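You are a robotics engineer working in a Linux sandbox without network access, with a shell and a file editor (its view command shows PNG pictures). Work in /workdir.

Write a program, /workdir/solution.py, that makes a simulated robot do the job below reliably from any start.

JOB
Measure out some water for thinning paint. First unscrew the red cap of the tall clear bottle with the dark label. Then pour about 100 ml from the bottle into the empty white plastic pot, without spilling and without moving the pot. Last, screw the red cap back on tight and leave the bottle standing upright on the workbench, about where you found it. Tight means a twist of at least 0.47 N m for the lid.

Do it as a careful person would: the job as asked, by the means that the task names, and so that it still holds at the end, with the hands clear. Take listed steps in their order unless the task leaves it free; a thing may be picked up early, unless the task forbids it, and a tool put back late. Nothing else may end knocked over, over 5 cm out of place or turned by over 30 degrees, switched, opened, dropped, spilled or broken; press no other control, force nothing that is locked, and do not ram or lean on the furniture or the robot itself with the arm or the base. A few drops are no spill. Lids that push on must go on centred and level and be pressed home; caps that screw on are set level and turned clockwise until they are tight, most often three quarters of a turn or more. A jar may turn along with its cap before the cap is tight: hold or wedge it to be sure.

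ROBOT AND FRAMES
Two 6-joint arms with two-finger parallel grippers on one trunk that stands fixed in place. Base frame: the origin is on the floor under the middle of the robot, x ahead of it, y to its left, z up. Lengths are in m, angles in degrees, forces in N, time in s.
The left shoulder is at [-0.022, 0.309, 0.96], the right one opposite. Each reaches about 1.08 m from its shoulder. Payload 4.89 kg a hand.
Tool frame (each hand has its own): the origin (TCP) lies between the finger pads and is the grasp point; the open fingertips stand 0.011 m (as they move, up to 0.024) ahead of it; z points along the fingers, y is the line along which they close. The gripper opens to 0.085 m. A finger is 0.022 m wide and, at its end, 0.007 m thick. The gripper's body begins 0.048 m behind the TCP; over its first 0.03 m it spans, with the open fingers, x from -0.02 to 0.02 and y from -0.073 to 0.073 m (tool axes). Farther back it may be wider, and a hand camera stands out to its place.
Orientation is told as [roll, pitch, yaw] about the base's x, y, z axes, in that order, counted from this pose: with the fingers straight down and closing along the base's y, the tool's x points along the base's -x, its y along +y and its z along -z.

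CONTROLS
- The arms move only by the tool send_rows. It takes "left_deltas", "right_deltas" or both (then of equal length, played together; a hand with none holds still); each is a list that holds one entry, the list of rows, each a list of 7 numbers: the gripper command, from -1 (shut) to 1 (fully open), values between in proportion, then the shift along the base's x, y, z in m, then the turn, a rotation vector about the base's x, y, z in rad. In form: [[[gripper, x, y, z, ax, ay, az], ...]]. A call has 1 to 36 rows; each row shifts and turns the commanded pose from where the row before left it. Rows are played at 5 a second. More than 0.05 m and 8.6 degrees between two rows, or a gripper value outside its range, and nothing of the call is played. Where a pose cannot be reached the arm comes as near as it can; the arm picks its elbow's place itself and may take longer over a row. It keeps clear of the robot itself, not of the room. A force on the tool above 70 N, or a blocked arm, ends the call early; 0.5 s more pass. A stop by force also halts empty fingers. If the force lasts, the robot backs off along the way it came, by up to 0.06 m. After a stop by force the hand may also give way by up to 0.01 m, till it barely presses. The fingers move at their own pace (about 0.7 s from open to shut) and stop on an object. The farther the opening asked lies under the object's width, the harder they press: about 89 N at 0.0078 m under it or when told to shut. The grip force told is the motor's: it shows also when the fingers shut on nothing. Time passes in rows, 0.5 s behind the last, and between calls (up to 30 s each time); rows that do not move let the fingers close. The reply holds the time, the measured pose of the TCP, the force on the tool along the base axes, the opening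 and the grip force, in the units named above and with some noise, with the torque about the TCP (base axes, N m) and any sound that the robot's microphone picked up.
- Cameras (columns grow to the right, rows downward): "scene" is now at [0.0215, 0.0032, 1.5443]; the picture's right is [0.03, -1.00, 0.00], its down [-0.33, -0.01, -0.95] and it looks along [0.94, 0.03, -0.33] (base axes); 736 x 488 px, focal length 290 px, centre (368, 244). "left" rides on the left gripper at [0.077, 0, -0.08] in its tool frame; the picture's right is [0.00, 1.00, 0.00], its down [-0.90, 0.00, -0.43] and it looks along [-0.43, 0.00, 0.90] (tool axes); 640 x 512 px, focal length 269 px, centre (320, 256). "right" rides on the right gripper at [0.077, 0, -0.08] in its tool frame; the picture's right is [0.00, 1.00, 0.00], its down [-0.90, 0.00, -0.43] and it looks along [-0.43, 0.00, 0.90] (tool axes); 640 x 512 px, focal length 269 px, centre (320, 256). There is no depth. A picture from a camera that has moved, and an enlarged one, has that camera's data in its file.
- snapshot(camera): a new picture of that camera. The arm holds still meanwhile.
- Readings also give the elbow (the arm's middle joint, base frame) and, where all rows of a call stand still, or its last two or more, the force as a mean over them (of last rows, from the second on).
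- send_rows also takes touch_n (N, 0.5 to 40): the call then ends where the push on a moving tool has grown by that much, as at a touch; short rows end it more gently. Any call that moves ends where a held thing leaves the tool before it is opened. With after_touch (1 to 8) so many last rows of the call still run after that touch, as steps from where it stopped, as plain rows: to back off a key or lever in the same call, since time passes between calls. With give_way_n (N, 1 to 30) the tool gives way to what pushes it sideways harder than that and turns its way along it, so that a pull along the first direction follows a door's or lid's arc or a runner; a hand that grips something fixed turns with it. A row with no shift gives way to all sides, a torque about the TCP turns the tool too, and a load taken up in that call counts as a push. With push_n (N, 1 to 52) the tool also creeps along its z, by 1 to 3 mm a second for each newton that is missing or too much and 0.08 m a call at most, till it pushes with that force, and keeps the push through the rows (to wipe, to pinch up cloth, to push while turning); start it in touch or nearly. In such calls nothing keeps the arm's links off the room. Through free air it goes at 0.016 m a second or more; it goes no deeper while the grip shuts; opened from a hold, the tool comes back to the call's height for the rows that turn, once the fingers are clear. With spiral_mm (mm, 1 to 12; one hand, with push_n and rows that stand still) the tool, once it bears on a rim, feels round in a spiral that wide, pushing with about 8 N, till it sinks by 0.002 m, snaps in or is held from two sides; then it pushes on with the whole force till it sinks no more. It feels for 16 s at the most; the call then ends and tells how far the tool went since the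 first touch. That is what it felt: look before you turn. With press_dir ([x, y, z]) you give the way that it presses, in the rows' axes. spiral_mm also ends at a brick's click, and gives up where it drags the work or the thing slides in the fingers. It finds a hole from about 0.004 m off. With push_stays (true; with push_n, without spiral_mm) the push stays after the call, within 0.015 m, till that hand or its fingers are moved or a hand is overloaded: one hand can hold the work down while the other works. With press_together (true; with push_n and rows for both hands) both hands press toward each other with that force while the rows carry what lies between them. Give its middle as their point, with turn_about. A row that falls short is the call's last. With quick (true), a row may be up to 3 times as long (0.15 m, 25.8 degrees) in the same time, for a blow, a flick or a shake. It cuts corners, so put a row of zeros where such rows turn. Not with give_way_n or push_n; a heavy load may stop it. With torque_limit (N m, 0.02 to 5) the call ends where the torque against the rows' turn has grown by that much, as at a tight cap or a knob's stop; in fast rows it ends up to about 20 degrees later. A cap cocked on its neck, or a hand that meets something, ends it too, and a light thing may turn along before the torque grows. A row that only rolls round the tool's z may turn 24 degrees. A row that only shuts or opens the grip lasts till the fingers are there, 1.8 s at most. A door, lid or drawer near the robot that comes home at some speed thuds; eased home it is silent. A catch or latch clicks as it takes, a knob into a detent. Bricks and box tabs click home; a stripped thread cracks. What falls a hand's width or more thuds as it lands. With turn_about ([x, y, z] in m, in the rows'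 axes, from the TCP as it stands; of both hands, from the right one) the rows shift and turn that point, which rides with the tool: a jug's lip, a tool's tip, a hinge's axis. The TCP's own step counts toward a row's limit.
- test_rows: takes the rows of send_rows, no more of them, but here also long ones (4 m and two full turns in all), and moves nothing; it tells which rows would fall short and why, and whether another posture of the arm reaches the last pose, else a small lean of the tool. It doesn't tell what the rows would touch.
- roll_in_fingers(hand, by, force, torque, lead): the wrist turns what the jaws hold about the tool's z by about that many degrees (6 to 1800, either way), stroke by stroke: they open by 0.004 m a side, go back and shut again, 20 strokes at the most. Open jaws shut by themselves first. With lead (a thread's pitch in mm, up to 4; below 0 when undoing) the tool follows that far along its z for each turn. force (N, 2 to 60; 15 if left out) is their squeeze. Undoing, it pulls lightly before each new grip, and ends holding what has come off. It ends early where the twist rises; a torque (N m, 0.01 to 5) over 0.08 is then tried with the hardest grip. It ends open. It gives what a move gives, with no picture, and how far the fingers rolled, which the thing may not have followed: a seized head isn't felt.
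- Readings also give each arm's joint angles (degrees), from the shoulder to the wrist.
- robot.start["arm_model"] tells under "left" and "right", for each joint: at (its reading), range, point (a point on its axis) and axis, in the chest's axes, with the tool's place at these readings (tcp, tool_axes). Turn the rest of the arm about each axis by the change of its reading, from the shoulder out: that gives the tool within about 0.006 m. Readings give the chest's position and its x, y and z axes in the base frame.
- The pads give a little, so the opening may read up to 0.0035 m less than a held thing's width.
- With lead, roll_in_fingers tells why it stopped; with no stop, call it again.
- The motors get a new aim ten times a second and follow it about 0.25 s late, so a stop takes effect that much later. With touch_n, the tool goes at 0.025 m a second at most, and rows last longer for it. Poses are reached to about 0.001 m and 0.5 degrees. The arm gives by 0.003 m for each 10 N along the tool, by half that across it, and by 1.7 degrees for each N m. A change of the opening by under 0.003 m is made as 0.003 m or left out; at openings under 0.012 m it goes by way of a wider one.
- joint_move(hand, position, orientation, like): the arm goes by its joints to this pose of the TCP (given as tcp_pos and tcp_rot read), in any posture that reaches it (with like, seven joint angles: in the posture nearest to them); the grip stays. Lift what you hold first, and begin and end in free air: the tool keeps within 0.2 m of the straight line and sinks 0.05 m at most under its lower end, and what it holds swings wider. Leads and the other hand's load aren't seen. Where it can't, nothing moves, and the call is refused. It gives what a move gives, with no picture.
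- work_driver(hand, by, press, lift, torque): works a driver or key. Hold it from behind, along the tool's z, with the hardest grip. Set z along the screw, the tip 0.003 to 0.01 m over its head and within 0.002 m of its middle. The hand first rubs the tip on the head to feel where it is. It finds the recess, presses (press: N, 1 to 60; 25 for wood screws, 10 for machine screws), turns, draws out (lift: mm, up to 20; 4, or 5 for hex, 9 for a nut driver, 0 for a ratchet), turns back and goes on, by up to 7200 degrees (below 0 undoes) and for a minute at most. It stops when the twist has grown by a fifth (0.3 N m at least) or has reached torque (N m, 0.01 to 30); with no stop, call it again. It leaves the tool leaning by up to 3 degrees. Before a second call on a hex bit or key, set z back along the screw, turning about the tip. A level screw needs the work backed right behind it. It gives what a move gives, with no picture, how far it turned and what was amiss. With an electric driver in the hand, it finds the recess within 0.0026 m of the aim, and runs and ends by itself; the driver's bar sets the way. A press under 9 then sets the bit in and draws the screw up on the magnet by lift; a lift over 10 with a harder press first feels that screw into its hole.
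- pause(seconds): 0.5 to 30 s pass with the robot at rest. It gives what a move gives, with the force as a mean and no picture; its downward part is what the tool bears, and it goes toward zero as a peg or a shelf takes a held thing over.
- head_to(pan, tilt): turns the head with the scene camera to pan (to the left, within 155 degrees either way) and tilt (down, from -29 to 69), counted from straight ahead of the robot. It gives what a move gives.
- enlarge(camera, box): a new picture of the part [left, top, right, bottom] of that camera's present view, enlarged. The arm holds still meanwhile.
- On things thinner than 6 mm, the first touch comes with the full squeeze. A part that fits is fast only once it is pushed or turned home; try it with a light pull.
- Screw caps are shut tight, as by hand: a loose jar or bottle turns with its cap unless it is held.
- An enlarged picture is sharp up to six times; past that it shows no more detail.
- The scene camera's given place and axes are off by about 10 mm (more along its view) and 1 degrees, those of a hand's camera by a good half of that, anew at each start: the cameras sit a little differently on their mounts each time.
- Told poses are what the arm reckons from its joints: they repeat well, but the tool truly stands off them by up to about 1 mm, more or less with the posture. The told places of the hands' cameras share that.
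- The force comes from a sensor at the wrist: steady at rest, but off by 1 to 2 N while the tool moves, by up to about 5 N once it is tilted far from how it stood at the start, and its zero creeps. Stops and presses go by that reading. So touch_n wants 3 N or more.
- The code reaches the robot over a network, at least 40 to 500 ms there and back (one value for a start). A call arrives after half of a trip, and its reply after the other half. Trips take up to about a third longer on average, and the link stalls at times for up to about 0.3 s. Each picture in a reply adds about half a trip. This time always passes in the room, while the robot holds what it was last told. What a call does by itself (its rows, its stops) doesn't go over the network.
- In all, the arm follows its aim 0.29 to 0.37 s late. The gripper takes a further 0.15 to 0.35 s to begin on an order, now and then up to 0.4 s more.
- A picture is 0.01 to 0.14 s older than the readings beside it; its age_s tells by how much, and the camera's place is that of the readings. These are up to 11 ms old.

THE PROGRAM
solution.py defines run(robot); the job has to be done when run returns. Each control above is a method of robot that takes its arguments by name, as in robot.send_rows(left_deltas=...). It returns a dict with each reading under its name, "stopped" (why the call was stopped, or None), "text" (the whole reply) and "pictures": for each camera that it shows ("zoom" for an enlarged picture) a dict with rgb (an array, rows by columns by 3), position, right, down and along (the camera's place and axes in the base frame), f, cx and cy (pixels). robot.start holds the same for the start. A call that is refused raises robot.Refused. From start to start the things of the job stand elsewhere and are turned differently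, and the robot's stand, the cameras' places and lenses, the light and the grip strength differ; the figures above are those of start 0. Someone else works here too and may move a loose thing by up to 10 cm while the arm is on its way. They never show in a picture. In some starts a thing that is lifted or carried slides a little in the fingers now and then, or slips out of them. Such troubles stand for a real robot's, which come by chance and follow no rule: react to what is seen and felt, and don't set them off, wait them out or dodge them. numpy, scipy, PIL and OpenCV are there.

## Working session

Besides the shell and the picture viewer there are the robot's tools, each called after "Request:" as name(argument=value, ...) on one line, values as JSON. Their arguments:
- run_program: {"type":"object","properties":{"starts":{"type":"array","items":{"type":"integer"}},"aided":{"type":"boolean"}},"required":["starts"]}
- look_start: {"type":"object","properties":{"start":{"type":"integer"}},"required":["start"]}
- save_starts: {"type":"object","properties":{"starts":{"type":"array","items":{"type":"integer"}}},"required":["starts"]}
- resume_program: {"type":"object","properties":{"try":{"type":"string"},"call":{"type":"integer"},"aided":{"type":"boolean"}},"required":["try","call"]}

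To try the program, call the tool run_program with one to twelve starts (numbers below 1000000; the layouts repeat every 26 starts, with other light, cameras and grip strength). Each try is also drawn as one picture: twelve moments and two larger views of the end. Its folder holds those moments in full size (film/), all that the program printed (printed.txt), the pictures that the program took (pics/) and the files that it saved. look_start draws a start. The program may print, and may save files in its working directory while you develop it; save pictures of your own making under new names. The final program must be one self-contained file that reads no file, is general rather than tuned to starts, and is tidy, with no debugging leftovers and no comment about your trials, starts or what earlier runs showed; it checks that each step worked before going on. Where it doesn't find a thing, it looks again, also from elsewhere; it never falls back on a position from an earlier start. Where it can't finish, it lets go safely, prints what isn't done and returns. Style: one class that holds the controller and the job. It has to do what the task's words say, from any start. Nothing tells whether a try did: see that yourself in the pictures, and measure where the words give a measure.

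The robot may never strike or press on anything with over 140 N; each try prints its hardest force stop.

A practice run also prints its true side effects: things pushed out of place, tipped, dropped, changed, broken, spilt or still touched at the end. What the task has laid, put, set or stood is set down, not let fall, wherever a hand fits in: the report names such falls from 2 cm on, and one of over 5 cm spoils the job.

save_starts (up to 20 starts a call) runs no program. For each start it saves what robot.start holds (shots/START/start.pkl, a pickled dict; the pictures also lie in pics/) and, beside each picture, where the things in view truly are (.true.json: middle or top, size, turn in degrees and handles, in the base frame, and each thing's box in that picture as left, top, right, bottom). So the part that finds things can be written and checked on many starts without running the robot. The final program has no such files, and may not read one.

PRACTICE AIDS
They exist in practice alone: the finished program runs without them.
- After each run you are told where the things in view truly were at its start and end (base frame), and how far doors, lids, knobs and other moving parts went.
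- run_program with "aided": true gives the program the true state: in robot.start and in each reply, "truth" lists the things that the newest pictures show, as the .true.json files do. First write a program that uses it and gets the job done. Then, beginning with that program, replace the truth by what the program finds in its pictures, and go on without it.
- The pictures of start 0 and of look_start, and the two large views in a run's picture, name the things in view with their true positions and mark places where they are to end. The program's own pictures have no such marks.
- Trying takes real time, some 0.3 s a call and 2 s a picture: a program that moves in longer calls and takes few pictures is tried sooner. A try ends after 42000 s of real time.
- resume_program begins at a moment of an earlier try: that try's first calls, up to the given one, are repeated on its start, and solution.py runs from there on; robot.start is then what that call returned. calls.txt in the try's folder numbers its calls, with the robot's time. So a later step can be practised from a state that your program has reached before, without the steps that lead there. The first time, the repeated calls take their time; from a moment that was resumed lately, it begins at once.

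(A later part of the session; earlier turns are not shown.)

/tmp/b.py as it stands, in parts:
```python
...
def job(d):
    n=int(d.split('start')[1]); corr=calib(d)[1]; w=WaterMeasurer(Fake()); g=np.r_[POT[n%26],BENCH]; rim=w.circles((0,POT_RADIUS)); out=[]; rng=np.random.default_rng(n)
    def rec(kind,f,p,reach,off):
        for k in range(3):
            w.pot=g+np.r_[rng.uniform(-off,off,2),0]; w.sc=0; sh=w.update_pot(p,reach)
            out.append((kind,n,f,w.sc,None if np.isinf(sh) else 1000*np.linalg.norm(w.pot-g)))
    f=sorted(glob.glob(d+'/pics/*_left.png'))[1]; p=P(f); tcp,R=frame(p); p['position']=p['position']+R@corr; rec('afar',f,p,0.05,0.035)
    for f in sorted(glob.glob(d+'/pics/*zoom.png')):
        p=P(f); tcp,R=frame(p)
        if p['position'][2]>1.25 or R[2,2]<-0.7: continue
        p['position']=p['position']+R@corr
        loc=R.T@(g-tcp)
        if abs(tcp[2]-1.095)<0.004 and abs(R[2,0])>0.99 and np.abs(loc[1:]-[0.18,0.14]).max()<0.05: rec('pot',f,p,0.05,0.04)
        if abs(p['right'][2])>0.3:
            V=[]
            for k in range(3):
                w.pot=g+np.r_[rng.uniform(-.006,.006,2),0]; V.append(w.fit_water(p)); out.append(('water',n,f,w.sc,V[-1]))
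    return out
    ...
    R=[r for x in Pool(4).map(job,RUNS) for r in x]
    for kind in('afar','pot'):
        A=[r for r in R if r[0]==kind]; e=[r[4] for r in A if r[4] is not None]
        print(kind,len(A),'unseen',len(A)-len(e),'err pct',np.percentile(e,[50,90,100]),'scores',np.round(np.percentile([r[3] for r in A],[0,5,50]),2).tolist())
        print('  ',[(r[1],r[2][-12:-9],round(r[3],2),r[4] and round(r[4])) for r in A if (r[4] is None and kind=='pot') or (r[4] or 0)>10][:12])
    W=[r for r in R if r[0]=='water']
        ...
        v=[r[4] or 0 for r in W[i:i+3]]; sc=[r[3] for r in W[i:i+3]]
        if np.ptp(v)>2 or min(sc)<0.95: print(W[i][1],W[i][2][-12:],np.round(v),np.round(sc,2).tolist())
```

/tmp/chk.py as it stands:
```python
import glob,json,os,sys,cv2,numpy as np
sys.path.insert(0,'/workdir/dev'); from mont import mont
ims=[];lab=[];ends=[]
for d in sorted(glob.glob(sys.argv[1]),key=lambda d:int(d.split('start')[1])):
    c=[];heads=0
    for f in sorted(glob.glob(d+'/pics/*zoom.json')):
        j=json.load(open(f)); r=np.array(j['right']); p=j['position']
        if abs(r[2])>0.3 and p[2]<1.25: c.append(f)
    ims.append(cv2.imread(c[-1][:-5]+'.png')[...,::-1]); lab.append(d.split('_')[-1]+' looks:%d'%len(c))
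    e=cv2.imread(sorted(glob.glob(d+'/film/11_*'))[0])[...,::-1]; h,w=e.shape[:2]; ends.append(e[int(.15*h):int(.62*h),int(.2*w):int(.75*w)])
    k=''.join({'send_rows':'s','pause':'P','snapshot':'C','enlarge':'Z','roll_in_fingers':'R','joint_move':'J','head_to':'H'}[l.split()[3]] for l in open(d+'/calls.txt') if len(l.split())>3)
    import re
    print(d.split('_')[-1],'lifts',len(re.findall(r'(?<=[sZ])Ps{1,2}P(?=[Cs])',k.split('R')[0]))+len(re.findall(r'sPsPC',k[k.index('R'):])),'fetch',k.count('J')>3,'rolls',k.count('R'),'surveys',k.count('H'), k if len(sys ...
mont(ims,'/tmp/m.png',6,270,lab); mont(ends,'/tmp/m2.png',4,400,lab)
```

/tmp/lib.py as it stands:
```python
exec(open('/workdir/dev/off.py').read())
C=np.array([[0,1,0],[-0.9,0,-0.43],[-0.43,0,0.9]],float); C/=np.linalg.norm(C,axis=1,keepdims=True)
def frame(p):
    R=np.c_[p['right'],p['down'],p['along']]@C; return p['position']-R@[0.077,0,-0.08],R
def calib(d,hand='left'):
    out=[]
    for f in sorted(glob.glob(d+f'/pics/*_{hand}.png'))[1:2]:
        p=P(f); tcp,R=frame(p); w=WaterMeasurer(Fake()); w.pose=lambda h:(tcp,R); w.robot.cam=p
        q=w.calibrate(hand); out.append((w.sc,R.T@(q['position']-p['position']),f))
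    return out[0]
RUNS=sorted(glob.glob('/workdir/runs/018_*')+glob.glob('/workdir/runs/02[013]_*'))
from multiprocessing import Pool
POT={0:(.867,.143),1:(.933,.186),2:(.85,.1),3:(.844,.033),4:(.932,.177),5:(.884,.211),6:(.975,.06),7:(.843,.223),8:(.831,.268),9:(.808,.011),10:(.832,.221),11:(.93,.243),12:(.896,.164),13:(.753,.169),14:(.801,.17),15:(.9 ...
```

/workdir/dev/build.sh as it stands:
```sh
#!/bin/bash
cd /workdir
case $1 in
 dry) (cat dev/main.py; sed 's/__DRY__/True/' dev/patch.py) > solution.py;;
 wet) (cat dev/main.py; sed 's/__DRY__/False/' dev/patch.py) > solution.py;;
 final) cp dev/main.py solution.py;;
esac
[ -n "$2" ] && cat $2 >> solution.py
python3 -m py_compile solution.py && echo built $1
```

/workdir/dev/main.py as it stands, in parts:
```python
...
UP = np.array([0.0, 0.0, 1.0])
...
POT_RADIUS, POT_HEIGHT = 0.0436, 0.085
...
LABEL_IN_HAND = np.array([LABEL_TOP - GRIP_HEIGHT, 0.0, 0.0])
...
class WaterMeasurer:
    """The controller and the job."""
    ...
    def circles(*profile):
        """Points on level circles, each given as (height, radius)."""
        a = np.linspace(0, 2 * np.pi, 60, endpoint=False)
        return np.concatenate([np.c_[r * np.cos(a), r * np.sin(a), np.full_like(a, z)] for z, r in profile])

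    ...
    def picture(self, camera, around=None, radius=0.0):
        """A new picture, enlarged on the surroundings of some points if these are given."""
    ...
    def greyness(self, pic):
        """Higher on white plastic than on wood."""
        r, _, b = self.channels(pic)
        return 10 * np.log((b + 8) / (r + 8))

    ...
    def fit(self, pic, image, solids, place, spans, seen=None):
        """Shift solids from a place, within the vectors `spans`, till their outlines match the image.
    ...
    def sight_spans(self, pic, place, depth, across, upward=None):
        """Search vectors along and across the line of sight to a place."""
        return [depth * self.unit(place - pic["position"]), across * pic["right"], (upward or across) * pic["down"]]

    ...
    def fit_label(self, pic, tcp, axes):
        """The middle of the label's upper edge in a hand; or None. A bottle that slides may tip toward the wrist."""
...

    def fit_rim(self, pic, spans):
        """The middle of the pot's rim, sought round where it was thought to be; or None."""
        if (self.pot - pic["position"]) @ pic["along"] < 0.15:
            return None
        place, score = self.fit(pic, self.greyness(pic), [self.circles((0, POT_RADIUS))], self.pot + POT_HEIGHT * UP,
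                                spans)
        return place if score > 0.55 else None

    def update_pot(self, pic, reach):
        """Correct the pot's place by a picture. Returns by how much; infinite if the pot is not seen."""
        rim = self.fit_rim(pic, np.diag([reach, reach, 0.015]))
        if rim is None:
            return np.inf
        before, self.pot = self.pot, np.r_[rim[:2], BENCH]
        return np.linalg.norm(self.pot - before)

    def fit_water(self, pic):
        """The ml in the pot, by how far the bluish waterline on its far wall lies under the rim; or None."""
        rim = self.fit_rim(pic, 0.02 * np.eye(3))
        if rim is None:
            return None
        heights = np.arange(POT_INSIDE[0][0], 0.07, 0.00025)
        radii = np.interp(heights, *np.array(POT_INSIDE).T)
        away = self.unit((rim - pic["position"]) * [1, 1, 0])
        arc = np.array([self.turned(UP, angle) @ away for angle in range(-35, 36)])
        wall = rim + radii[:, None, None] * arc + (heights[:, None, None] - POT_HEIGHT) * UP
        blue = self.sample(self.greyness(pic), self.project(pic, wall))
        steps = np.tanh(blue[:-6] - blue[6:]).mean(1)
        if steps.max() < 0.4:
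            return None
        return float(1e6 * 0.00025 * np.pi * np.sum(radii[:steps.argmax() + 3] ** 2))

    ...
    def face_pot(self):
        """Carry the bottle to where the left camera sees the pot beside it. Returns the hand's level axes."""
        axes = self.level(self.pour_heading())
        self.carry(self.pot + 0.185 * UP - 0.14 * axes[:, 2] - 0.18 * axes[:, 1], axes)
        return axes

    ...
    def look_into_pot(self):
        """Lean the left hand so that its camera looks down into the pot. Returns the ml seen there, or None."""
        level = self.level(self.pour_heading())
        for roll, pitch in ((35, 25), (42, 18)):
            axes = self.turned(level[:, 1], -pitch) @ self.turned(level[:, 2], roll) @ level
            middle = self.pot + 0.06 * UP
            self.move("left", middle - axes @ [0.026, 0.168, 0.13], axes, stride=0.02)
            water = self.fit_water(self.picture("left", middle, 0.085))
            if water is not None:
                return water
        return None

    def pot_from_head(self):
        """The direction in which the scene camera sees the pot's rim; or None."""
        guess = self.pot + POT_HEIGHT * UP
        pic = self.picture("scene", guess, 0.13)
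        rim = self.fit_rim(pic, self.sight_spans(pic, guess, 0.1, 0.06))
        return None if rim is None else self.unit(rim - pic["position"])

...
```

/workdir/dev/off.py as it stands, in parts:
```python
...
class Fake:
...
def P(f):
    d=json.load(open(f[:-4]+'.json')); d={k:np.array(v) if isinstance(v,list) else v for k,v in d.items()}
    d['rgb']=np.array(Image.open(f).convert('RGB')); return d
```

View /tmp/m.png

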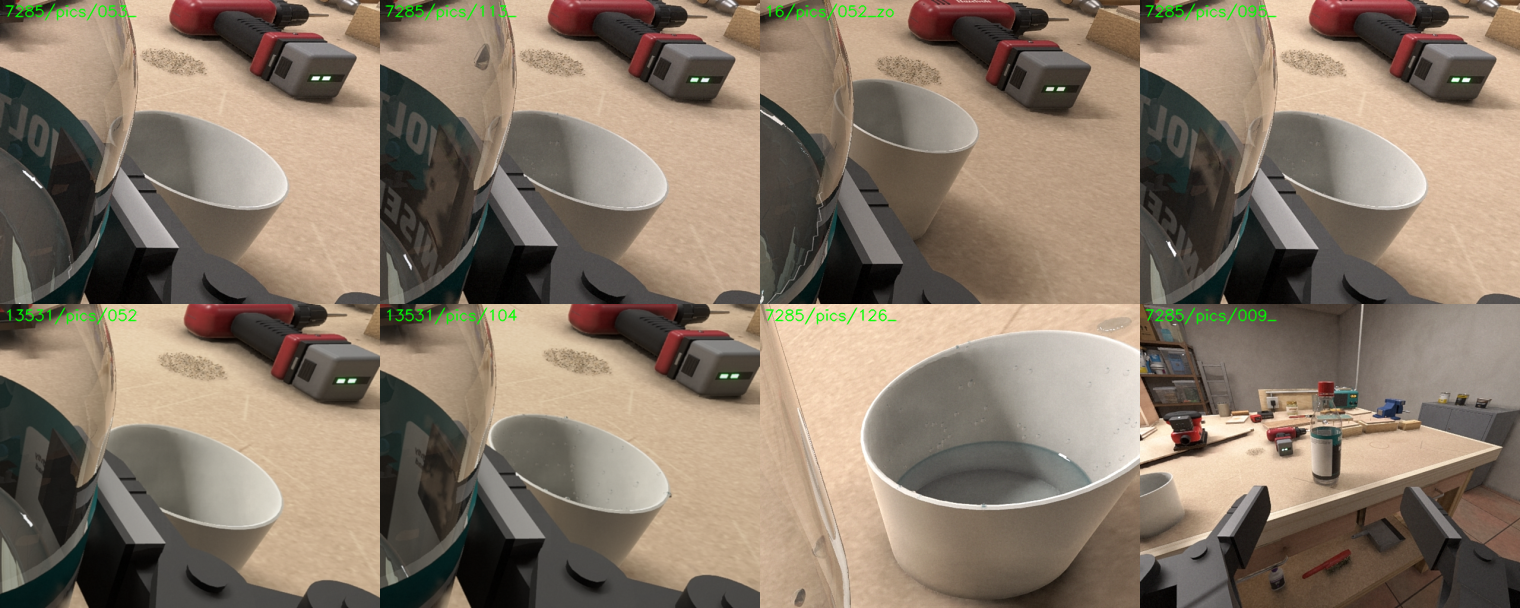

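```bash
cd /workdir && python3 - <<'E'
s=open('dev/main.py').read()
def rep(a,b):
    global s
    assert s.count(a)==1,(a,s.count(a)); s=s.replace(a,b)
a=s.index('    def fit_rim('); b=s.index('    def update_pot(')
s=s[:a]+'''    def fit_rim(self, pic, reach):
        """The middle of the pot's rim, sought within some reach of where it was thought to be; or None.

        It is sought at its known height first; then its distance is freed, which takes up the camera's errors.
        """
        if (self.pot - pic["position"]) @ pic["along"] < 0.15:
            return None
        grey, rim = self.greyness(pic), [self.circles((0, POT_RADIUS))]
        place, _ = self.fit(pic, grey, rim, self.pot + POT_HEIGHT * UP, reach * np.eye(3)[:2])
        depth = 0.1 * np.linalg.norm(place - pic["position"])
        place, score = self.fit(pic, grey, rim, place, self.sight_spans(pic, place, depth, 0.006))
        return place if score > 0.62 else None

'''+s[b:]
rep("self.fit_rim(pic, np.diag([reach, reach, 0.015]))","self.fit_rim(pic, reach)")
rep("self.fit_rim(pic, 0.02 * np.eye(3))","self.fit_rim(pic, 0.02)")
rep('''        guess = self.pot + POT_HEIGHT * UP
        pic = self.picture("scene", guess, 0.13)
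        rim = self.fit_rim(pic, self.sight_spans(pic, guess, 0.1, 0.06))
''','''        pic = self.picture("scene", self.pot + POT_HEIGHT * UP, 0.13)
        rim = self.fit_rim(pic, 0.07)
''')
open('dev/main.py','w').write(s)
t=open('/tmp/b.py').read()
t=t.replace("rec('pot',f,p,0.05,0.04)","""
            rec('pot',f,p,0.05,0.04)
            for off in([0.0,-0.15,0],[0.16,-0.06,0]):
                w.pot=g+off; w.sc=0; sh=w.update_pot(p,0.05); out.append(('absent',n,f,w.sc,None if np.isinf(sh) else 1000*np.linalg.norm(w.pot-g)))""")
t=t.replace("        if p['position'][2]>1.25 or","""        if p['position'][2]>1.45 and int(f[-12:-9])>45:
            w.pot=g; w.picture=lambda *a:p; v=w.pot_from_head(); H.append(v); out.append(('head',n,f,w.sc,None if v is None else 1000*np.linalg.norm(v-H[0])))
        if p['position'][2]>1.25 or""").replace("out=[];","out=[]; H=[];")
t=t.replace("for kind in('afar','pot'):","for kind in('afar','pot','head','absent'):").replace("np.percentile(e,","np.percentile(e or [0],").replace("[0,5,50]","[0,5,50,100]").replace("round(r[3],2)","round(float(r[3]),2)").replace("(r[4] or 0)>10","(r[4] or 0)>14").replace("min(sc)<0.95","min(sc)<0.8")
open('/tmp/b.py','w').write(t)
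E
python3 /tmp/b.py
```

```text
afar 102 unseen 27 err pct [ 6.5 10.1 48.3] scores [0.0, 0.24, 0.93, 0.99]
   [(7285, '009', 0.63, 48), (7285, '009', 0.63, 47), (7285, '009', 0.64, 47)]
pot 225 unseen 0 err pct [3.1 5.1 6.6] scores [0.78, 0.86, 0.99, 1.0]
   []
head 144 unseen 0 err pct [0.  0.1 0.2] scores [0.96, 0.98, 0.99, 0.99]
   []
absent 150 unseen 150 err pct [0. 0. 0.] scores [0.04, 0.07, 0.25, 0.37]
   []
```

```bash
cd /workdir && python3 - <<'E'
s=open('dev/main.py').read()
def rep(a,b):
    global s
    assert s.count(a)==1,(a,s.count(a)); s=s.replace(a,b)
rep("score > 0.62","score > 0.68")
rep("- 0.14 * axes[:, 2] - 0.18 * axes[:, 1], axes)","- 0.14 * axes[:, 2] - 0.193 * axes[:, 1], axes)")
rep("for roll, pitch in ((35, 25), (42, 18)):","for roll, pitch, aside in ((35, 25, 0.168), (42, 18, 0.158)):")
rep("axes @ [0.026, 0.168, 0.13]","axes @ [0.026, aside, 0.13]")
open('dev/main.py','w').write(s)
E
cat > /tmp/a.py <<'E'
exec(open('/tmp/lib.py').read())
import time
def job(d):
  w=WaterMeasurer(Fake()); o=[]; sc=[]
  for hand in('left','right'):
    corr=calib(d,hand)[1]
    for f in sorted(glob.glob(d+f'/pics/*_{hand}.png'))[2:]:
        p=P(f); tcp,R=frame(p); p['position']=p['position']+R@corr
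        if not 1.065<tcp[2]<1.13 or R[2,0]<0.9: continue
        t=time.time(); l=w.fit_label(p,tcp,R); t=time.time()-t
        v=None if l is None else (R.T@(l-tcp)-LABEL_IN_HAND)*1000
        slid=v is None or abs(v[0])>14 or abs(v[2])>9
        o.append(('' if hand=='left' else 'R')+('none' if v is None else '%.0f'%v[0]+('/%.0f!'%v[2] if slid else '')))
  return d.split('start')[1]+': '+' '.join(o),p['f'],P(glob.glob(d+'/pics/000_left.png')[0])['f'],t
R=Pool(4).map(job,RUNS); print('\n'.join(r[0] for r in R)); print('f',min(r[2] for r in R),max(r[2] for r in R),'t',R[0][3])
E
python3 /tmp/a.py
```

```text
16: -0 -0 -0 -0 -0 -0 -0 -0 -0
17: -1 -1 -2 -1 -1 -1 -1 -2 -1 -1
18: -0 -0 -0 -0 -0 -0 0 0 0
19: -0 -0 -0 -4 -5 -6 -7 -8 -9
20: -33/5! -1 -4 -4 -4 -4 -7 -7 -12 -12
21: 1 0 0 0 0 0 1 1 -0
22: 1 0 0 1 1 1 1 1 1
23: -1 -1 -1 -1 -1 -1 -3 -3 -4 R0 R0 Rnone R1 R1
24: -1 -1 -1 -0 0 -4 -37/18! -27/10! -0 -2 -2 -3 R-25/9! R1 R1 Rnone R0 R0
25: -1 -1 -1 -1 -1 -1 -1 -5 -5 -5
10408: 1 1 1 1 1 1 1 1 1 R-1 R-1 Rnone R-2 R-1
11449: 1 1 1 2 2 -7 -5 -5 -2
12490: -1 -2 -2 -2 -2 -2 -2 -2 -3
13531: 0 1 1 0 1 0 1 1 1
2600: 2 1 1 -8 -7 -7 -12 -13 -10 R0 R0 Rnone R-1 R-1
3121: 2 1 1 2 2 2 1 1 2
4162: 0 -0 -0 -1 -8 -12 -17/-2! -17/-2! -11
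5203: -26/9! 0 -0 -0 -6 -10 -19/-1! -18/-1! -18/-1! -19/-1! R0 R0 Rnone R0 R1
6244: 1 1 1 0 1 0 1 1 1
7285: 1 1 2 1 1 1 1 1 1 2
8326: 0 -3 -3 -4 -7 -20/-1! -20/-1! -28/7! -36/8! 0 -0 -0 -0 R-1 R-1 Rnone R1 R1
9367: 2 2 2 1 -1 -1 -1 -1 -1 R7 R7 Rnone R0 R0
106648: -1 -1 -1 -2 -2 -2 -5 -5 -7
124225: 1 1 1 1 1 1 1 1 1 R-0 R-0 Rnone R-1 R-0
138344: 0 0 0 1 1 -6 -6 -6 -8 R0 R0 Rnone R1 R1
156181: -1 -0 -0 -0 -0 -0 0 0 -0
18212: 1 1 1 1 1 -3 -7 -7 -3 R-0 R-0 Rnone R-0 R-0
23751: 0 -0 -0 0 -4 -8 -11 -11 -12 R1 R1 Rnone R-0 R-0
31396: 1 0 0 -9 -15/2! -13 -24/-1! -24/-1! -23/-1! -23/-1! -25/-1! -25/-1! -25/-2!
39795: 1 1 1 1 1 1 1 1 2
52303: 0 -0 -0 -1 -9 -13/-15! -16/5! -21/8! -15/-4! -14/-4! -14/-5!
63563: 0 0 0 1 1 1 0 0 -0
78098: 7 -2 -2 -2 -0 -0 -1 -1 -1 R5 R5 Rnone R0 R0
93361: 1 1 1 -6 -10 -18/2! -18/2! 1 1 1 1
f 269.1 269.1 t 0.41323018074035645
```

```bash
cd /workdir && dev/build.sh final && awk 'length>120' solution.py | wc -l && grep -c fit_pot solution.py
```

```text
built final
0
0
```

Request:
run_program(starts=[93361,31396,52303,7285])

```text
start 93361: the program ran to its end; ended at 240 s after 132 calls; force stops 0; side effects: none; picture: runs/024_start93361/film.png
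truly, at the start (base frame, m): deionised water bottle middle [0.956, 0.001, 1.031], turned -140.0 degrees; mixing pot middle [0.855, 0.148, 0.953], turned -22.0 degrees
truly, at the end (base frame, m): deionised water bottle middle [0.951, 0.003, 1.031], turned -146.0 degrees; mixing pot middle [0.855, 0.148, 0.953], turned -22.0 degrees
truly, parts that move: fixings drawer slides from 0 (shut) to 340 (open) mm: 0 at the start, 0 to 0 on the way, 0 at the end; driver trigger slides from 0 (shut) to 8 (open) mm: -0 at the start, -0 to -0 on the way, -0 at the end; driver chuck turns from 0 (shut) to 360 (open) degrees: -0 at the start, -0 to -0 on the way, -0 at the end; sander switch slides from 0 (shut) to 14 (open) mm: -0 at the start, -0 to -0 on the way, -0 at the end; first screw slides from 0 (shut) to 18 (open) mm: 0 at the start, 0 to 0 on the way, 0 at the end; abrasives drawer slides from 0 (shut) to 340 (open) mm: 0 at the start, 0 to 0 on the way, 0 at the end
done: 95 ml poured, cap tight, bottle back in its place

start 31396: the program ran to its end; ended at 335 s after 154 calls; force stops 0; side effects: none; picture: runs/024_start31396/film.png
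truly, at the start (base frame, m): deionised water bottle middle [0.826, -0.067, 1.031], turned -164.0 degrees; mixing pot middle [0.801, 0.17, 0.953], turned -66.0 degrees; lid middle [0.826, -0.067, 1.145], turned -164.0 degrees
truly, at the end (base frame, m): deionised water bottle middle [0.824, -0.065, 1.031], turned -160.0 degrees; mixing pot middle [0.801, 0.17, 0.953], turned -66.0 degrees; lid middle [0.824, -0.065, 1.145], turned -74.0 degrees
truly, parts that move: fixings drawer slides from 0 (shut) to 340 (open) mm: 0 at the start, 0 to 0 on the way, 0 at the end; driver trigger slides from 0 (shut) to 8 (open) mm: -0 at the start, -0 to -0 on the way, -0 at the end; driver chuck turns from 0 (shut) to 360 (open) degrees: -0 at the start, -0 to -0 on the way, -0 at the end; sander switch slides from 0 (shut) to 14 (open) mm: -0 at the start, -0 to -0 on the way, -0 at the end; abrasives drawer slides from 0 (shut) to 340 (open) mm: 0 at the start, 0 to 0 on the way, 0 at the end
done: 100 ml poured, cap tight, bottle back in its place

start 52303: the program ran to its end; ended at 222 s after 119 calls; force stops 0; side effects: none; picture: runs/024_start52303/film.png
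truly, at the start (base frame, m): deionised water bottle middle [0.704, -0.274, 1.031], turned -5.0 degrees; mixing pot middle [0.735, 0.068, 0.953], turned 2.0 degrees; lid middle [0.704, -0.274, 1.145], turned -5.0 degrees
truly, at the end (base frame, m): deionised water bottle middle [0.704, -0.274, 1.031], turned 4.0 degrees; mixing pot middle [0.735, 0.068, 0.953], turned 2.0 degrees; lid middle [0.704, -0.274, 1.145], turned 87.0 degrees
truly, parts that move: fixings drawer slides from 0 (shut) to 340 (open) mm: 0 at the start, 0 to 0 on the way, 0 at the end; driver trigger slides from 0 (shut) to 8 (open) mm: -0 at the start, -0 to -0 on the way, -0 at the end; driver chuck turns from 0 (shut) to 360 (open) degrees: -0 at the start, -0 to -0 on the way, -0 at the end; abrasives drawer slides from 0 (shut) to 340 (open) mm: 0 at the start, 0 to 0 on the way, 0 at the end
done: 98 ml poured, cap tight, bottle back in its place

start 7285: the program ran to its end; ended at 220 s after 122 calls; force stops 0; side effects: none; picture: runs/024_start7285/film.png
truly, at the start (base frame, m): deionised water bottle middle [0.886, -0.14, 1.031], turned -23.0 degrees; mixing pot middle [0.884, 0.211, 0.953], turned 157.0 degrees
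truly, at the end (base frame, m): deionised water bottle middle [0.885, -0.14, 1.031], turned -28.0 degrees; mixing pot middle [0.884, 0.211, 0.953], turned 157.0 degrees; lid middle [0.885, -0.14, 1.146], turned 58.0 degrees
truly, parts that move: fixings drawer slides from 0 (shut) to 340 (open) mm: 0 at the start, 0 to 0 on the way, 0 at the end; driver trigger slides from 0 (shut) to 8 (open) mm: -0 at the start, -0 to -0 on the way, -0 at the end; driver chuck turns from 0 (shut) to 360 (open) degrees: -0 at the start, -0 to -0 on the way, -0 at the end; abrasives drawer slides from 0 (shut) to 340 (open) mm: 0 at the start, 0 to 0 on the way, 0 at the end
done: 96 ml poured, cap tight, bottle back in its place
```

```bash
cd /workdir && cmp solution.py dev/main.py && cp dev/main.py dev/main_v17.py && python3 -c "print([n%26 for n in (200200,240659,281117,321574,362033,402491,442949,483406,523864,564321,604782,645240)])"
```

```text
[0, 3, 5, 6, 9, 11, 13, 14, 16, 17, 22, 24]
```

Request:
run_program(starts=[200200,240659,281117,321574,362033,402491,442949,483406,523864,564321,604782,645240])

```text
start 200200: the program ran to its end; ended at 364 s after 199 calls; force stops 0; side effects: none; picture: runs/025_start200200/film.png
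truly, at the start (base frame, m): deionised water bottle middle [0.937, -0.409, 1.031], turned -141.0 degrees; mixing pot middle [0.867, 0.143, 0.953], turned -51.0 degrees
truly, at the end (base frame, m): deionised water bottle middle [0.937, -0.41, 1.031], turned -151.0 degrees; mixing pot middle [0.867, 0.143, 0.953], turned -51.0 degrees
truly, parts that move: tools drawer slides from 0 (shut) to 340 (open) mm: 0 at the start, 0 to 0 on the way, 0 at the end; first screw slides from 0 (shut) to 18 (open) mm: 0 at the start, 0 to 0 on the way, 0 at the end; second screw slides from 0 (shut) to 18 (open) mm: 0 at the start, 0 to 0 on the way, 0 at the end; driver chuck turns from 0 (shut) to 360 (open) degrees: -0 at the start, -0 to -0 on the way, -0 at the end; driver trigger slides from 0 (shut) to 8 (open) mm: -0 at the start, -0 to -0 on the way, -0 at the end; second nail slides from 0 (shut) to 18 (open) mm: 0 at the start, 0 to 0 on the way, 0 at the end; fixings drawer slides from 0 (shut) to 340 (open) mm: 0 at the start, 0 to 0 on the way, 0 at the end; sander switch slides from 0 (shut) to 14 (open) mm: -0 at the start, -0 to -0 on the way, -0 at the end
done: 100 ml poured, cap tight, bottle back in its place

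start 240659: the program ran to its end; ended at 426 s after 194 calls; force stops 0; side effects: none; picture: runs/025_start240659/film.png
truly, at the start (base frame, m): deionised water bottle middle [0.862, -0.536, 1.031], turned 4.0 degrees; mixing pot middle [0.844, 0.033, 0.953], turned -20.0 degrees
truly, at the end (base frame, m): deionised water bottle middle [0.866, -0.537, 1.031], turned -6.0 degrees; mixing pot middle [0.844, 0.033, 0.953], turned -20.0 degrees
truly, parts that move: tools drawer slides from 0 (shut) to 340 (open) mm: 0 at the start, 0 to 0 on the way, 0 at the end; driver chuck turns from 0 (shut) to 360 (open) degrees: -0 at the start, -0 to -0 on the way, -0 at the end; driver trigger slides from 0 (shut) to 8 (open) mm: -0 at the start, -0 to -0 on the way, -0 at the end; first screw slides from 0 (shut) to 18 (open) mm: 0 at the start, 0 to 0 on the way, 0 at the end; second screw slides from 0 (shut) to 18 (open) mm: 0 at the start, 0 to 0 on the way, 0 at the end; fixings drawer slides from 0 (shut) to 340 (open) mm: 0 at the start, 0 to 0 on the way, 0 at the end; sander switch slides from 0 (shut) to 14 (open) mm: -0 at the start, -0 to -0 on the way, -0 at the end; abrasives drawer slides from 0 (shut) to 340 (open) mm: 0 at the start, 0 to 0 on the way, 0 at the end
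done: 100 ml poured, cap tight, bottle back in its place

start 281117: the program ran to its end; ended at 275 s after 137 calls; force stops 0; side effects: none; picture: runs/025_start281117/film.png
truly, at the start (base frame, m): deionised water bottle middle [0.886, -0.14, 1.031], turned -23.0 degrees; mixing pot middle [0.884, 0.211, 0.953], turned 157.0 degrees
truly, at the end (base frame, m): deionised water bottle middle [0.887, -0.142, 1.031], turned -11.0 degrees; mixing pot middle [0.884, 0.211, 0.953], turned 157.0 degrees; lid middle [0.887, -0.142, 1.145], turned 81.0 degrees
truly, parts that move: fixings drawer slides from 0 (shut) to 340 (open) mm: 0 at the start, 0 to 0 on the way, 0 at the end; driver trigger slides from 0 (shut) to 8 (open) mm: -0 at the start, -0 to -0 on the way, -0 at the end; driver chuck turns from 0 (shut) to 360 (open) degrees: -0 at the start, -0 to -0 on the way, -0 at the end; abrasives drawer slides from 0 (shut) to 340 (open) mm: 0 at the start, 0 to 0 on the way, 0 at the end
done: 97 ml poured, cap tight, bottle back in its place

start 321574: the program ran to its end; ended at 376 s after 176 calls; force stops 0; side effects: none; picture: runs/025_start321574/film.png
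truly, at the start (base frame, m): deionised water bottle middle [0.915, -0.397, 1.031], turned -91.0 degrees; mixing pot middle [0.975, 0.06, 0.953], turned -123.0 degrees
truly, at the end (base frame, m): deionised water bottle middle [0.915, -0.396, 1.031], turned -85.0 degrees; mixing pot middle [0.975, 0.06, 0.953], turned -123.0 degrees
truly, parts that move: driver trigger slides from 0 (shut) to 8 (open) mm: -0 at the start, -0 to -0 on the way, -0 at the end; driver chuck turns from 0 (shut) to 360 (open) degrees: -0 at the start, -0 to -0 on the way, -0 at the end; tools drawer slides from 0 (shut) to 340 (open) mm: 0 at the start, 0 to 0 on the way, 0 at the end; fixings drawer slides from 0 (shut) to 340 (open) mm: 0 at the start, 0 to 0 on the way, 0 at the end; first screw slides from 0 (shut) to 18 (open) mm: 0 at the start, 0 to 0 on the way, 0 at the end; abrasives drawer slides from 0 (shut) to 340 (open) mm: 0 at the start, 0 to 0 on the way, 0 at the end
done: 98 ml poured, cap tight, bottle back in its place

start 362033: the program ran to its end; ended at 238 s after 130 calls; force stops 0; side effects: none; picture: runs/025_start362033/film.png
truly, at the start (base frame, m): deionised water bottle middle [0.743, -0.192, 1.031], turned 7.0 degrees; mixing pot middle [0.808, 0.011, 0.953], turned -110.0 degrees; lid middle [0.743, -0.192, 1.145], turned 7.0 degrees
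truly, at the end (base frame, m): deionised water bottle middle [0.748, -0.195, 1.031], turned 14.0 degrees; mixing pot middle [0.808, 0.011, 0.953], turned -110.0 degrees; lid middle [0.748, -0.195, 1.145], turned 100.0 degrees
truly, parts that move: fixings drawer slides from 0 (shut) to 340 (open) mm: 0 at the start, 0 to 0 on the way, 0 at the end; driver trigger slides from 0 (shut) to 8 (open) mm: -0 at the start, -0 to -0 on the way, -0 at the end; driver chuck turns from 0 (shut) to 360 (open) degrees: -0 at the start, -0 to -0 on the way, -0 at the end; abrasives drawer slides from 0 (shut) to 340 (open) mm: 0 at the start, 0 to 0 on the way, 0 at the end
done: 95 ml poured, cap tight, bottle back in its place

start 402491: the program ran to its end; ended at 295 s after 133 calls; force stops 0; side effects: none; picture: runs/025_start402491/film.png
truly, at the start (base frame, m): deionised water bottle middle [0.894, -0.08, 1.031], turned 70.0 degrees; mixing pot middle [0.93, 0.243, 0.953], turned 145.0 degrees
truly, at the end (base frame, m): deionised water bottle middle [0.897, -0.082, 1.031], turned 80.0 degrees; mixing pot middle [0.93, 0.243, 0.953], turned 145.0 degrees
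truly, parts that move: fixings drawer slides from 0 (shut) to 340 (open) mm: 0 at the start, 0 to 0 on the way, 0 at the end; driver trigger slides from 0 (shut) to 8 (open) mm: -0 at the start, -0 to -0 on the way, -0 at the end; driver chuck turns from 0 (shut) to 360 (open) degrees: -0 at the start, -0 to -0 on the way, -0 at the end; abrasives drawer slides from 0 (shut) to 340 (open) mm: 0 at the start, 0 to 0 on the way, 0 at the end
done: 94 ml poured, cap tight, bottle back in its place

start 442949: the program ran to its end; ended at 301 s after 175 calls; force stops 0; side effects: none; picture: runs/025_start442949/film.png
truly, at the start (base frame, m): deionised water bottle middle [0.788, -0.359, 1.031], turned -109.0 degrees; mixing pot middle [0.753, 0.169, 0.953], turned 6.0 degrees; lid middle [0.788, -0.359, 1.145], turned -109.0 degrees
truly, at the end (base frame, m): deionised water bottle middle [0.79, -0.359, 1.031], turned -119.0 degrees; mixing pot middle [0.753, 0.169, 0.953], turned 6.0 degrees
truly, parts that move: driver trigger slides from 0 (shut) to 8 (open) mm: -0 at the start, -0 to -0 on the way, -0 at the end; tools drawer slides from 0 (shut) to 340 (open) mm: 0 at the start, 0 to 0 on the way, 0 at the end; driver chuck turns from 0 (shut) to 360 (open) degrees: -0 at the start, -0 to -0 on the way, -0 at the end; fixings drawer slides from 0 (shut) to 340 (open) mm: 0 at the start, 0 to 0 on the way, 0 at the end; first screw slides from 0 (shut) to 18 (open) mm: 0 at the start, 0 to 0 on the way, 0 at the end; second screw slides from 0 (shut) to 18 (open) mm: 0 at the start, 0 to 0 on the way, 0 at the end; abrasives drawer slides from 0 (shut) to 340 (open) mm: 0 at the start, 0 to 0 on the way, 0 at the end
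done: 95 ml poured, cap tight, bottle back in its place

start 483406: the program ran to its end; ended at 299 s after 165 calls; force stops 0; side effects: none; picture: runs/025_start483406/film.png
truly, at the start (base frame, m): deionised water bottle middle [0.826, -0.067, 1.031], turned -164.0 degrees; mixing pot middle [0.801, 0.17, 0.953], turned -66.0 degrees; lid middle [0.826, -0.067, 1.145], turned -164.0 degrees
truly, at the end (base frame, m): deionised water bottle middle [0.835, -0.07, 1.031], turned -161.0 degrees; mixing pot middle [0.801, 0.17, 0.953], turned -66.0 degrees; lid middle [0.835, -0.07, 1.145], turned -77.0 degrees
truly, parts that move: fixings drawer slides from 0 (shut) to 340 (open) mm: 0 at the start, 0 to 0 on the way, 0 at the end; driver trigger slides from 0 (shut) to 8 (open) mm: -0 at the start, -0 to -0 on the way, -0 at the end; driver chuck turns from 0 (shut) to 360 (open) degrees: -0 at the start, -0 to -0 on the way, -0 at the end; sander switch slides from 0 (shut) to 14 (open) mm: -0 at the start, -0 to -0 on the way, -0 at the end; abrasives drawer slides from 0 (shut) to 340 (open) mm: 0 at the start, 0 to 0 on the way, 0 at the end
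done: 97 ml poured, cap tight, bottle back in its place

start 523864: the program ran to its end; ended at 249 s after 140 calls; force stops 0; side effects: none; picture: runs/025_start523864/film.png
truly, at the start (base frame, m): deionised water bottle middle [0.768, -0.294, 1.031], turned 53.0 degrees; mixing pot middle [0.855, 0.021, 0.953], turned -87.0 degrees; lid middle [0.768, -0.294, 1.145], turned 53.0 degrees
truly, at the end (base frame, m): deionised water bottle middle [0.767, -0.295, 1.031], turned 50.0 degrees; mixing pot middle [0.855, 0.021, 0.953], turned -86.0 degrees; lid middle [0.767, -0.295, 1.146], turned 137.0 degrees
truly, parts that move: fixings drawer slides from 0 (shut) to 340 (open) mm: 0 at the start, 0 to 0 on the way, 0 at the end; driver trigger slides from 0 (shut) to 8 (open) mm: -0 at the start, -0 to -0 on the way, -0 at the end; driver chuck turns from 0 (shut) to 360 (open) degrees: -0 at the start, -0 to -0 on the way, -0 at the end; abrasives drawer slides from 0 (shut) to 340 (open) mm: 0 at the start, 0 to 0 on the way, 0 at the end
done: 100 ml poured, cap tight, bottle back in its place

start 564321: the program ran to its end; ended at 225 s after 128 calls; force stops 0; side effects: none; picture: runs/025_start564321/film.png
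truly, at the start (base frame, m): deionised water bottle middle [0.704, -0.274, 1.031], turned -5.0 degrees; mixing pot middle [0.735, 0.068, 0.953], turned 2.0 degrees; lid middle [0.704, -0.274, 1.145], turned -5.0 degrees
truly, at the end (base frame, m): deionised water bottle middle [0.704, -0.275, 1.031], turned -5.0 degrees; mixing pot middle [0.735, 0.068, 0.953], turned 2.0 degrees; lid middle [0.704, -0.275, 1.146], turned 81.0 degrees
truly, parts that move: fixings drawer slides from 0 (shut) to 340 (open) mm: 0 at the start, 0 to 0 on the way, 0 at the end; driver trigger slides from 0 (shut) to 8 (open) mm: -0 at the start, -0 to -0 on the way, -0 at the end; driver chuck turns from 0 (shut) to 360 (open) degrees: -0 at the start, -0 to -0 on the way, -0 at the end; abrasives drawer slides from 0 (shut) to 340 (open) mm: 0 at the start, 0 to 0 on the way, 0 at the end
done: 101 ml poured, cap tight, bottle back in its place

start 604782: the program ran to its end; ended at 225 s after 125 calls; force stops 0; side effects: none; picture: runs/025_start604782/film.png
truly, at the start (base frame, m): deionised water bottle middle [0.766, 0.011, 1.031], turned 76.0 degrees; mixing pot middle [0.842, 0.172, 0.953], turned -54.0 degrees; lid middle [0.766, 0.011, 1.145], turned 76.0 degrees
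truly, at the end (base frame, m): deionised water bottle middle [0.767, 0.011, 1.031], turned 83.0 degrees; mixing pot middle [0.842, 0.172, 0.953], turned -54.0 degrees; lid middle [0.767, 0.011, 1.145], turned 160.0 degrees
truly, parts that move: fixings drawer slides from 0 (shut) to 340 (open) mm: 0 at the start, 0 to 0 on the way, 0 at the end; driver trigger slides from 0 (shut) to 8 (open) mm: -0 at the start, -0 to -0 on the way, -0 at the end; driver chuck turns from 0 (shut) to 360 (open) degrees: -0 at the start, -0 to -0 on the way, -0 at the end; abrasives drawer slides from 0 (shut) to 340 (open) mm: 0 at the start, 0 to 0 on the way, 0 at the end
done: 95 ml poured, cap tight, bottle back in its place

start 645240: the program ran to its end; ended at 287 s after 165 calls; force stops 0; side effects: none; picture: runs/025_start645240/film.png
truly, at the start (base frame, m): deionised water bottle middle [0.894, -0.443, 1.031], turned 4.0 degrees; mixing pot middle [0.882, 0.027, 0.953], turned 40.0 degrees
truly, at the end (base frame, m): deionised water bottle middle [0.896, -0.444, 1.031], turned -1.0 degrees; mixing pot middle [0.882, 0.027, 0.953], turned 40.0 degrees
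truly, parts that move: tools drawer slides from 0 (shut) to 340 (open) mm: 0 at the start, 0 to 0 on the way, 0 at the end; driver trigger slides from 0 (shut) to 8 (open) mm: -0 at the start, -0 to -0 on the way, -0 at the end; driver chuck turns from 0 (shut) to 360 (open) degrees: -0 at the start, -0 to -0 on the way, -0 at the end; first screw slides from 0 (shut) to 18 (open) mm: 0 at the start, 0 to 0 on the way, 0 at the end; second screw slides from 0 (shut) to 18 (open) mm: 0 at the start, 0 to 0 on the way, 0 at the end; fixings drawer slides from 0 (shut) to 340 (open) mm: 0 at the start, 0 to 0 on the way, 0 at the end; abrasives drawer slides from 0 (shut) to 340 (open) mm: 0 at the start, 0 to 0 on the way, 0 at the end
done: 97 ml poured, cap tight, bottle back in its place
```

```bash
cd /workdir && cmp solution.py dev/main.py && python3 /tmp/chk.py 'runs/02[45]_*' v && cat > /tmp/a.py <<'E'
exec(open('/tmp/lib.py').read())
def job(d):
  w=WaterMeasurer(Fake()); o=[]
  for hand in('left','right'):
    corr=calib(d,hand)[1]
    for f in sorted(glob.glob(d+f'/pics/*_{hand}.png'))[2:]:
        p=P(f); tcp,R=frame(p); p['position']=p['position']+R@corr
        if not 1.065<tcp[2]<1.13 or R[2,0]<0.9 or abs(tcp[2]-1.095)<0.001 and hand=='right': continue
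        l=w.fit_label(p,tcp,R); v=None if l is None else (R.T@(l-tcp)-LABEL_IN_HAND)*1000
        o.append(('' if hand=='left' else 'R')+('none' if v is None else '%.0f'%v[0]+('!' if abs(v[0])>14 or abs(v[2])>9 else '')))
  return d.split('start')[1]+': '+' '.join(o)
print('\n'.join(Pool(4).map(job,sorted(glob.glob('/workdir/runs/02[45]_*')))))
E
python3 /tmp/a.py
```

```text
start7285 lifts 1 fetch False rolls 2 surveys 1 JJJHCZsCZZsZsssPsPCsCsCZsZsCssssRsZsZZsZssZsZCZssZsPPPPPPsPPPPPPsPPPPPPsPPsPssZssZCZssZsPsPssZsCsCssZsZZCsssZRssssCsssssZs
start31396 lifts 3 fetch False rolls 2 surveys 1 JJJHCZsCZZsZsssPsPCsssssZsssPsPCsCsCZsZsCssRsZsZZsZssZCZssZsPPPPPPsPPPPPPsPPPPPPssPssZssZCCsssssssCsCsssPsPCsssZCZssZsPPsPssZsCsCssZsZZCssssZRssssCsssssZs
start52303 lifts 1 fetch False rolls 2 surveys 1 JJJHCZsCZZsZsssPsPCsCsCZsZsCssRsZsZZsZssZCZssZsPPPPPPsPPPPPPsPPPPPPsPsPssZssZCZssZsPsPssZsCsCssZsZZCssssZsRssssCsssssZs
start93361 lifts 2 fetch False rolls 2 surveys 1 JJJHCZsCZZsZsssPsPCsCsCZsZsCssssRsZsZZsZssZCZssZsPPPPPPsPPPPPPsPPPPPPsPPPPPPsPPsPssZsCCsssssssCsCsssPsPCsCssZsZZCssssZsRssssCsssssZs
start200200 lifts 5 fetch True rolls 2 surveys 1 JJJHCZJJsCZZsZsssZPsPCCsssssZsJsCZZsZsssPsPCsssssZsssPsPCsCsCZsZsCssssRsZsZZsZssZCZssZsPPPPPPsPPPPPPsPPPPPPssPssZssZCZssZsPsPssZsCCsssssssCsCsssPsPCsCssZsZZCssssZRssssCsssssZsJJsCZZsZsssPsPCCsssssZsJ
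start240659 lifts 4 fetch True rolls 2 surveys 1 JJJHCZJJsCZZsZsssZPsPCCsssssZsJsCZZsZsssPsPCsCsCZsZsCssRsZsZZsZssZCZssZsPPPPPPsPPPPPPsPPsPssZssZCCsssssssCsCsssPsPCsssZCZssZsPsPssZsCsCssZsZZCssCssZsZZCssssZRssssCsssssZsJJsCZZsZsssPsPCCsssssZsJ
start281117 lifts 1 fetch False rolls 2 surveys 1 JJJHCZsCZZsZsssPsPCsCsCZsZsCssRsZsZZsZssZsZCZssZsPPPPPPsPPPPPPsPPPPPPsPPPPPPssPssZssZCZssZsPsPssZsCsCssZsZZCssCssZsZZCssssZsRssssCsssssZs
start321574 lifts 3 fetch True rolls 2 surveys 1 JJJHCZJJsCZZsZsssZPsPCCsssssZsJsCZZsZsssPsPCsCsCZsZsCssssRsZsZZsZssZCZssZsPPPPPPsPPPPPPsPPPPPPsPPPPPPssPssZssZCZssZsPsPssZsCsCssZsZZCssssZsRssssCsssssZsJJsCZZsZsssPsPCCsssssZsJ
start362033 lifts 1 fetch False rolls 2 surveys 1 JJJHCZsCZZsZsssPsPCsCsCZsZsCssssRsZsZZsZssZCZssZsPPPPPPsPPPPPPsPPPPPPssPssZssZCZssZsPPsPssZsCsCssZsZZCssCssZsZZCssssZRssssCsssssZs
start402491 lifts 1 fetch False rolls 2 surveys 1 JJJHCZsCZZsZsssPsPCsCsCZsZsCssRsZsZZsZssZCZssZsPPPPPPsPPPPPPsPPPPPPsPPPPPPsPssZssZCZssZsPsPssZsCsCssZsZZCssCssZsZZCssssZRssssCsssssZs
start442949 lifts 3 fetch True rolls 2 surveys 1 JJJHCZJJsCZZsZsssZPsPCCsssssZsJsCZZsZsssPsPCsCsCZsZsCssssRsZsZZsZssZCZssZsPPPPPPsPPPPPPsPPPPPPsPPPPPPssPssZssZCZssZsPsPssZsCsCssZsZZCssssZRssssCsssssZsJJsCZZsZsssPsPCCsssssZsJ
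start483406 lifts 3 fetch False rolls 2 surveys 1 JJJHCZsCZZsZsssPsPCsCsCZsZsCssssRsZsZZsZssZCZssZsPPPPPPsPPPPPPsPPPPPPssPssZssZCCsssssssCsCsssPsPCsssssCsssPsPCsssZCZssZsPsPssZsCsCssZsZZCssCssZsZZCssssZRssssCsssssZs
start523864 lifts 1 fetch False rolls 2 surveys 1 JJJHCZsCZZsZsssPsPCsCsCZsZsCssRsZsZZsZssZsZCZssZsPPPPPPsPPPPPPsPPPPPPsPPPPPsPssZssZCZssZsPPsPssZssZCZssZssPssZsCsCssZsZZCssssZsRssssCsssssZs
start564321 lifts 1 fetch False rolls 2 surveys 1 JJJHCZsCZZsZsssPsPCsCsCZsZsCssRsZsZZsZssZsZCZssZsPPPPPPsPPPPPPsPPPPPPsPPPPPPsPsPssZssZCZssZsPPsPssZsCsCssZsZZCssssZRssssCsssssZs
start604782 lifts 1 fetch False rolls 2 surveys 1 JJJHCZsCZZsZsssPsPCsCsCZsZsCssRsZsZZsZssZCZssZsPPPPPPsPPPPPPPsPPPPPPsPPPPPsPssZssZCZssZsPPsPssZsCsCssZsZZCssssZsRssssCsssssZs
start645240 lifts 3 fetch True rolls 2 surveys 1 JJJHCZJJsCZZsZsssZPsPCCsssssZsJsCZZsZsssPsPCsCsCZsZsCssRsZsZZsZssZCZssZsPPPPPPsPPPPPPsPPPPPPsPssZssZCZssZsPsPssZsCsCssZsZZCssssZRssssCsssssZsJJsCZZsZsssPsPCCsssssZsJ
31396: -42! 1 0 0 -9 -15! -14! 1 -1 -1 -1 -1 -2
52303: 0 -1 -1 -1 -1 -1 -1 -1 -4
7285: 2 2 2 2 1 1 1 1 2
93361: 1 0 0 -10 -16! -17! 1 -5 -5 -7
200200: -38! 1 1 1 -2 -10 -22! -23! 1 1 1 1 R2 R2 R2 R1
240659: -0 -1 -1 -2 -24! -25! 0 -13 -13 -18! -19! -21! -21! -15! R1 R1 R-0 R-1
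281117: 0 -2 -2 -6 -6 -7 -16! -17! -14 -14 -14
321574: 1 1 1 1 1 1 1 1 1 R0 R0 R1 R1
362033: -1 -1 -1 -1 -1 -1 -8 -8 -5 -5 -5
402491: -0 -0 -0 -1 -1 -7 -10 -10 -7 -7 -7
442949: -0 0 0 0 -0 0 0 0 0 R1 R1 R1 R1
483406: 1 -8 -2 -13 -20! -20! -27! 1 1 -3 -3 -3 -1 -1 -1
523864: 0 -0 -0 -0 -0 -0 -0 0 -0 0
564321: -1 -1 -1 -1 -1 -1 -1 -1 -1
604782: 0 -0 -0 -1 -4 -4 -4 -4 -4
645240: 1 1 1 1 1 0 1 1 0 R1 R1 R-0 R-0
```

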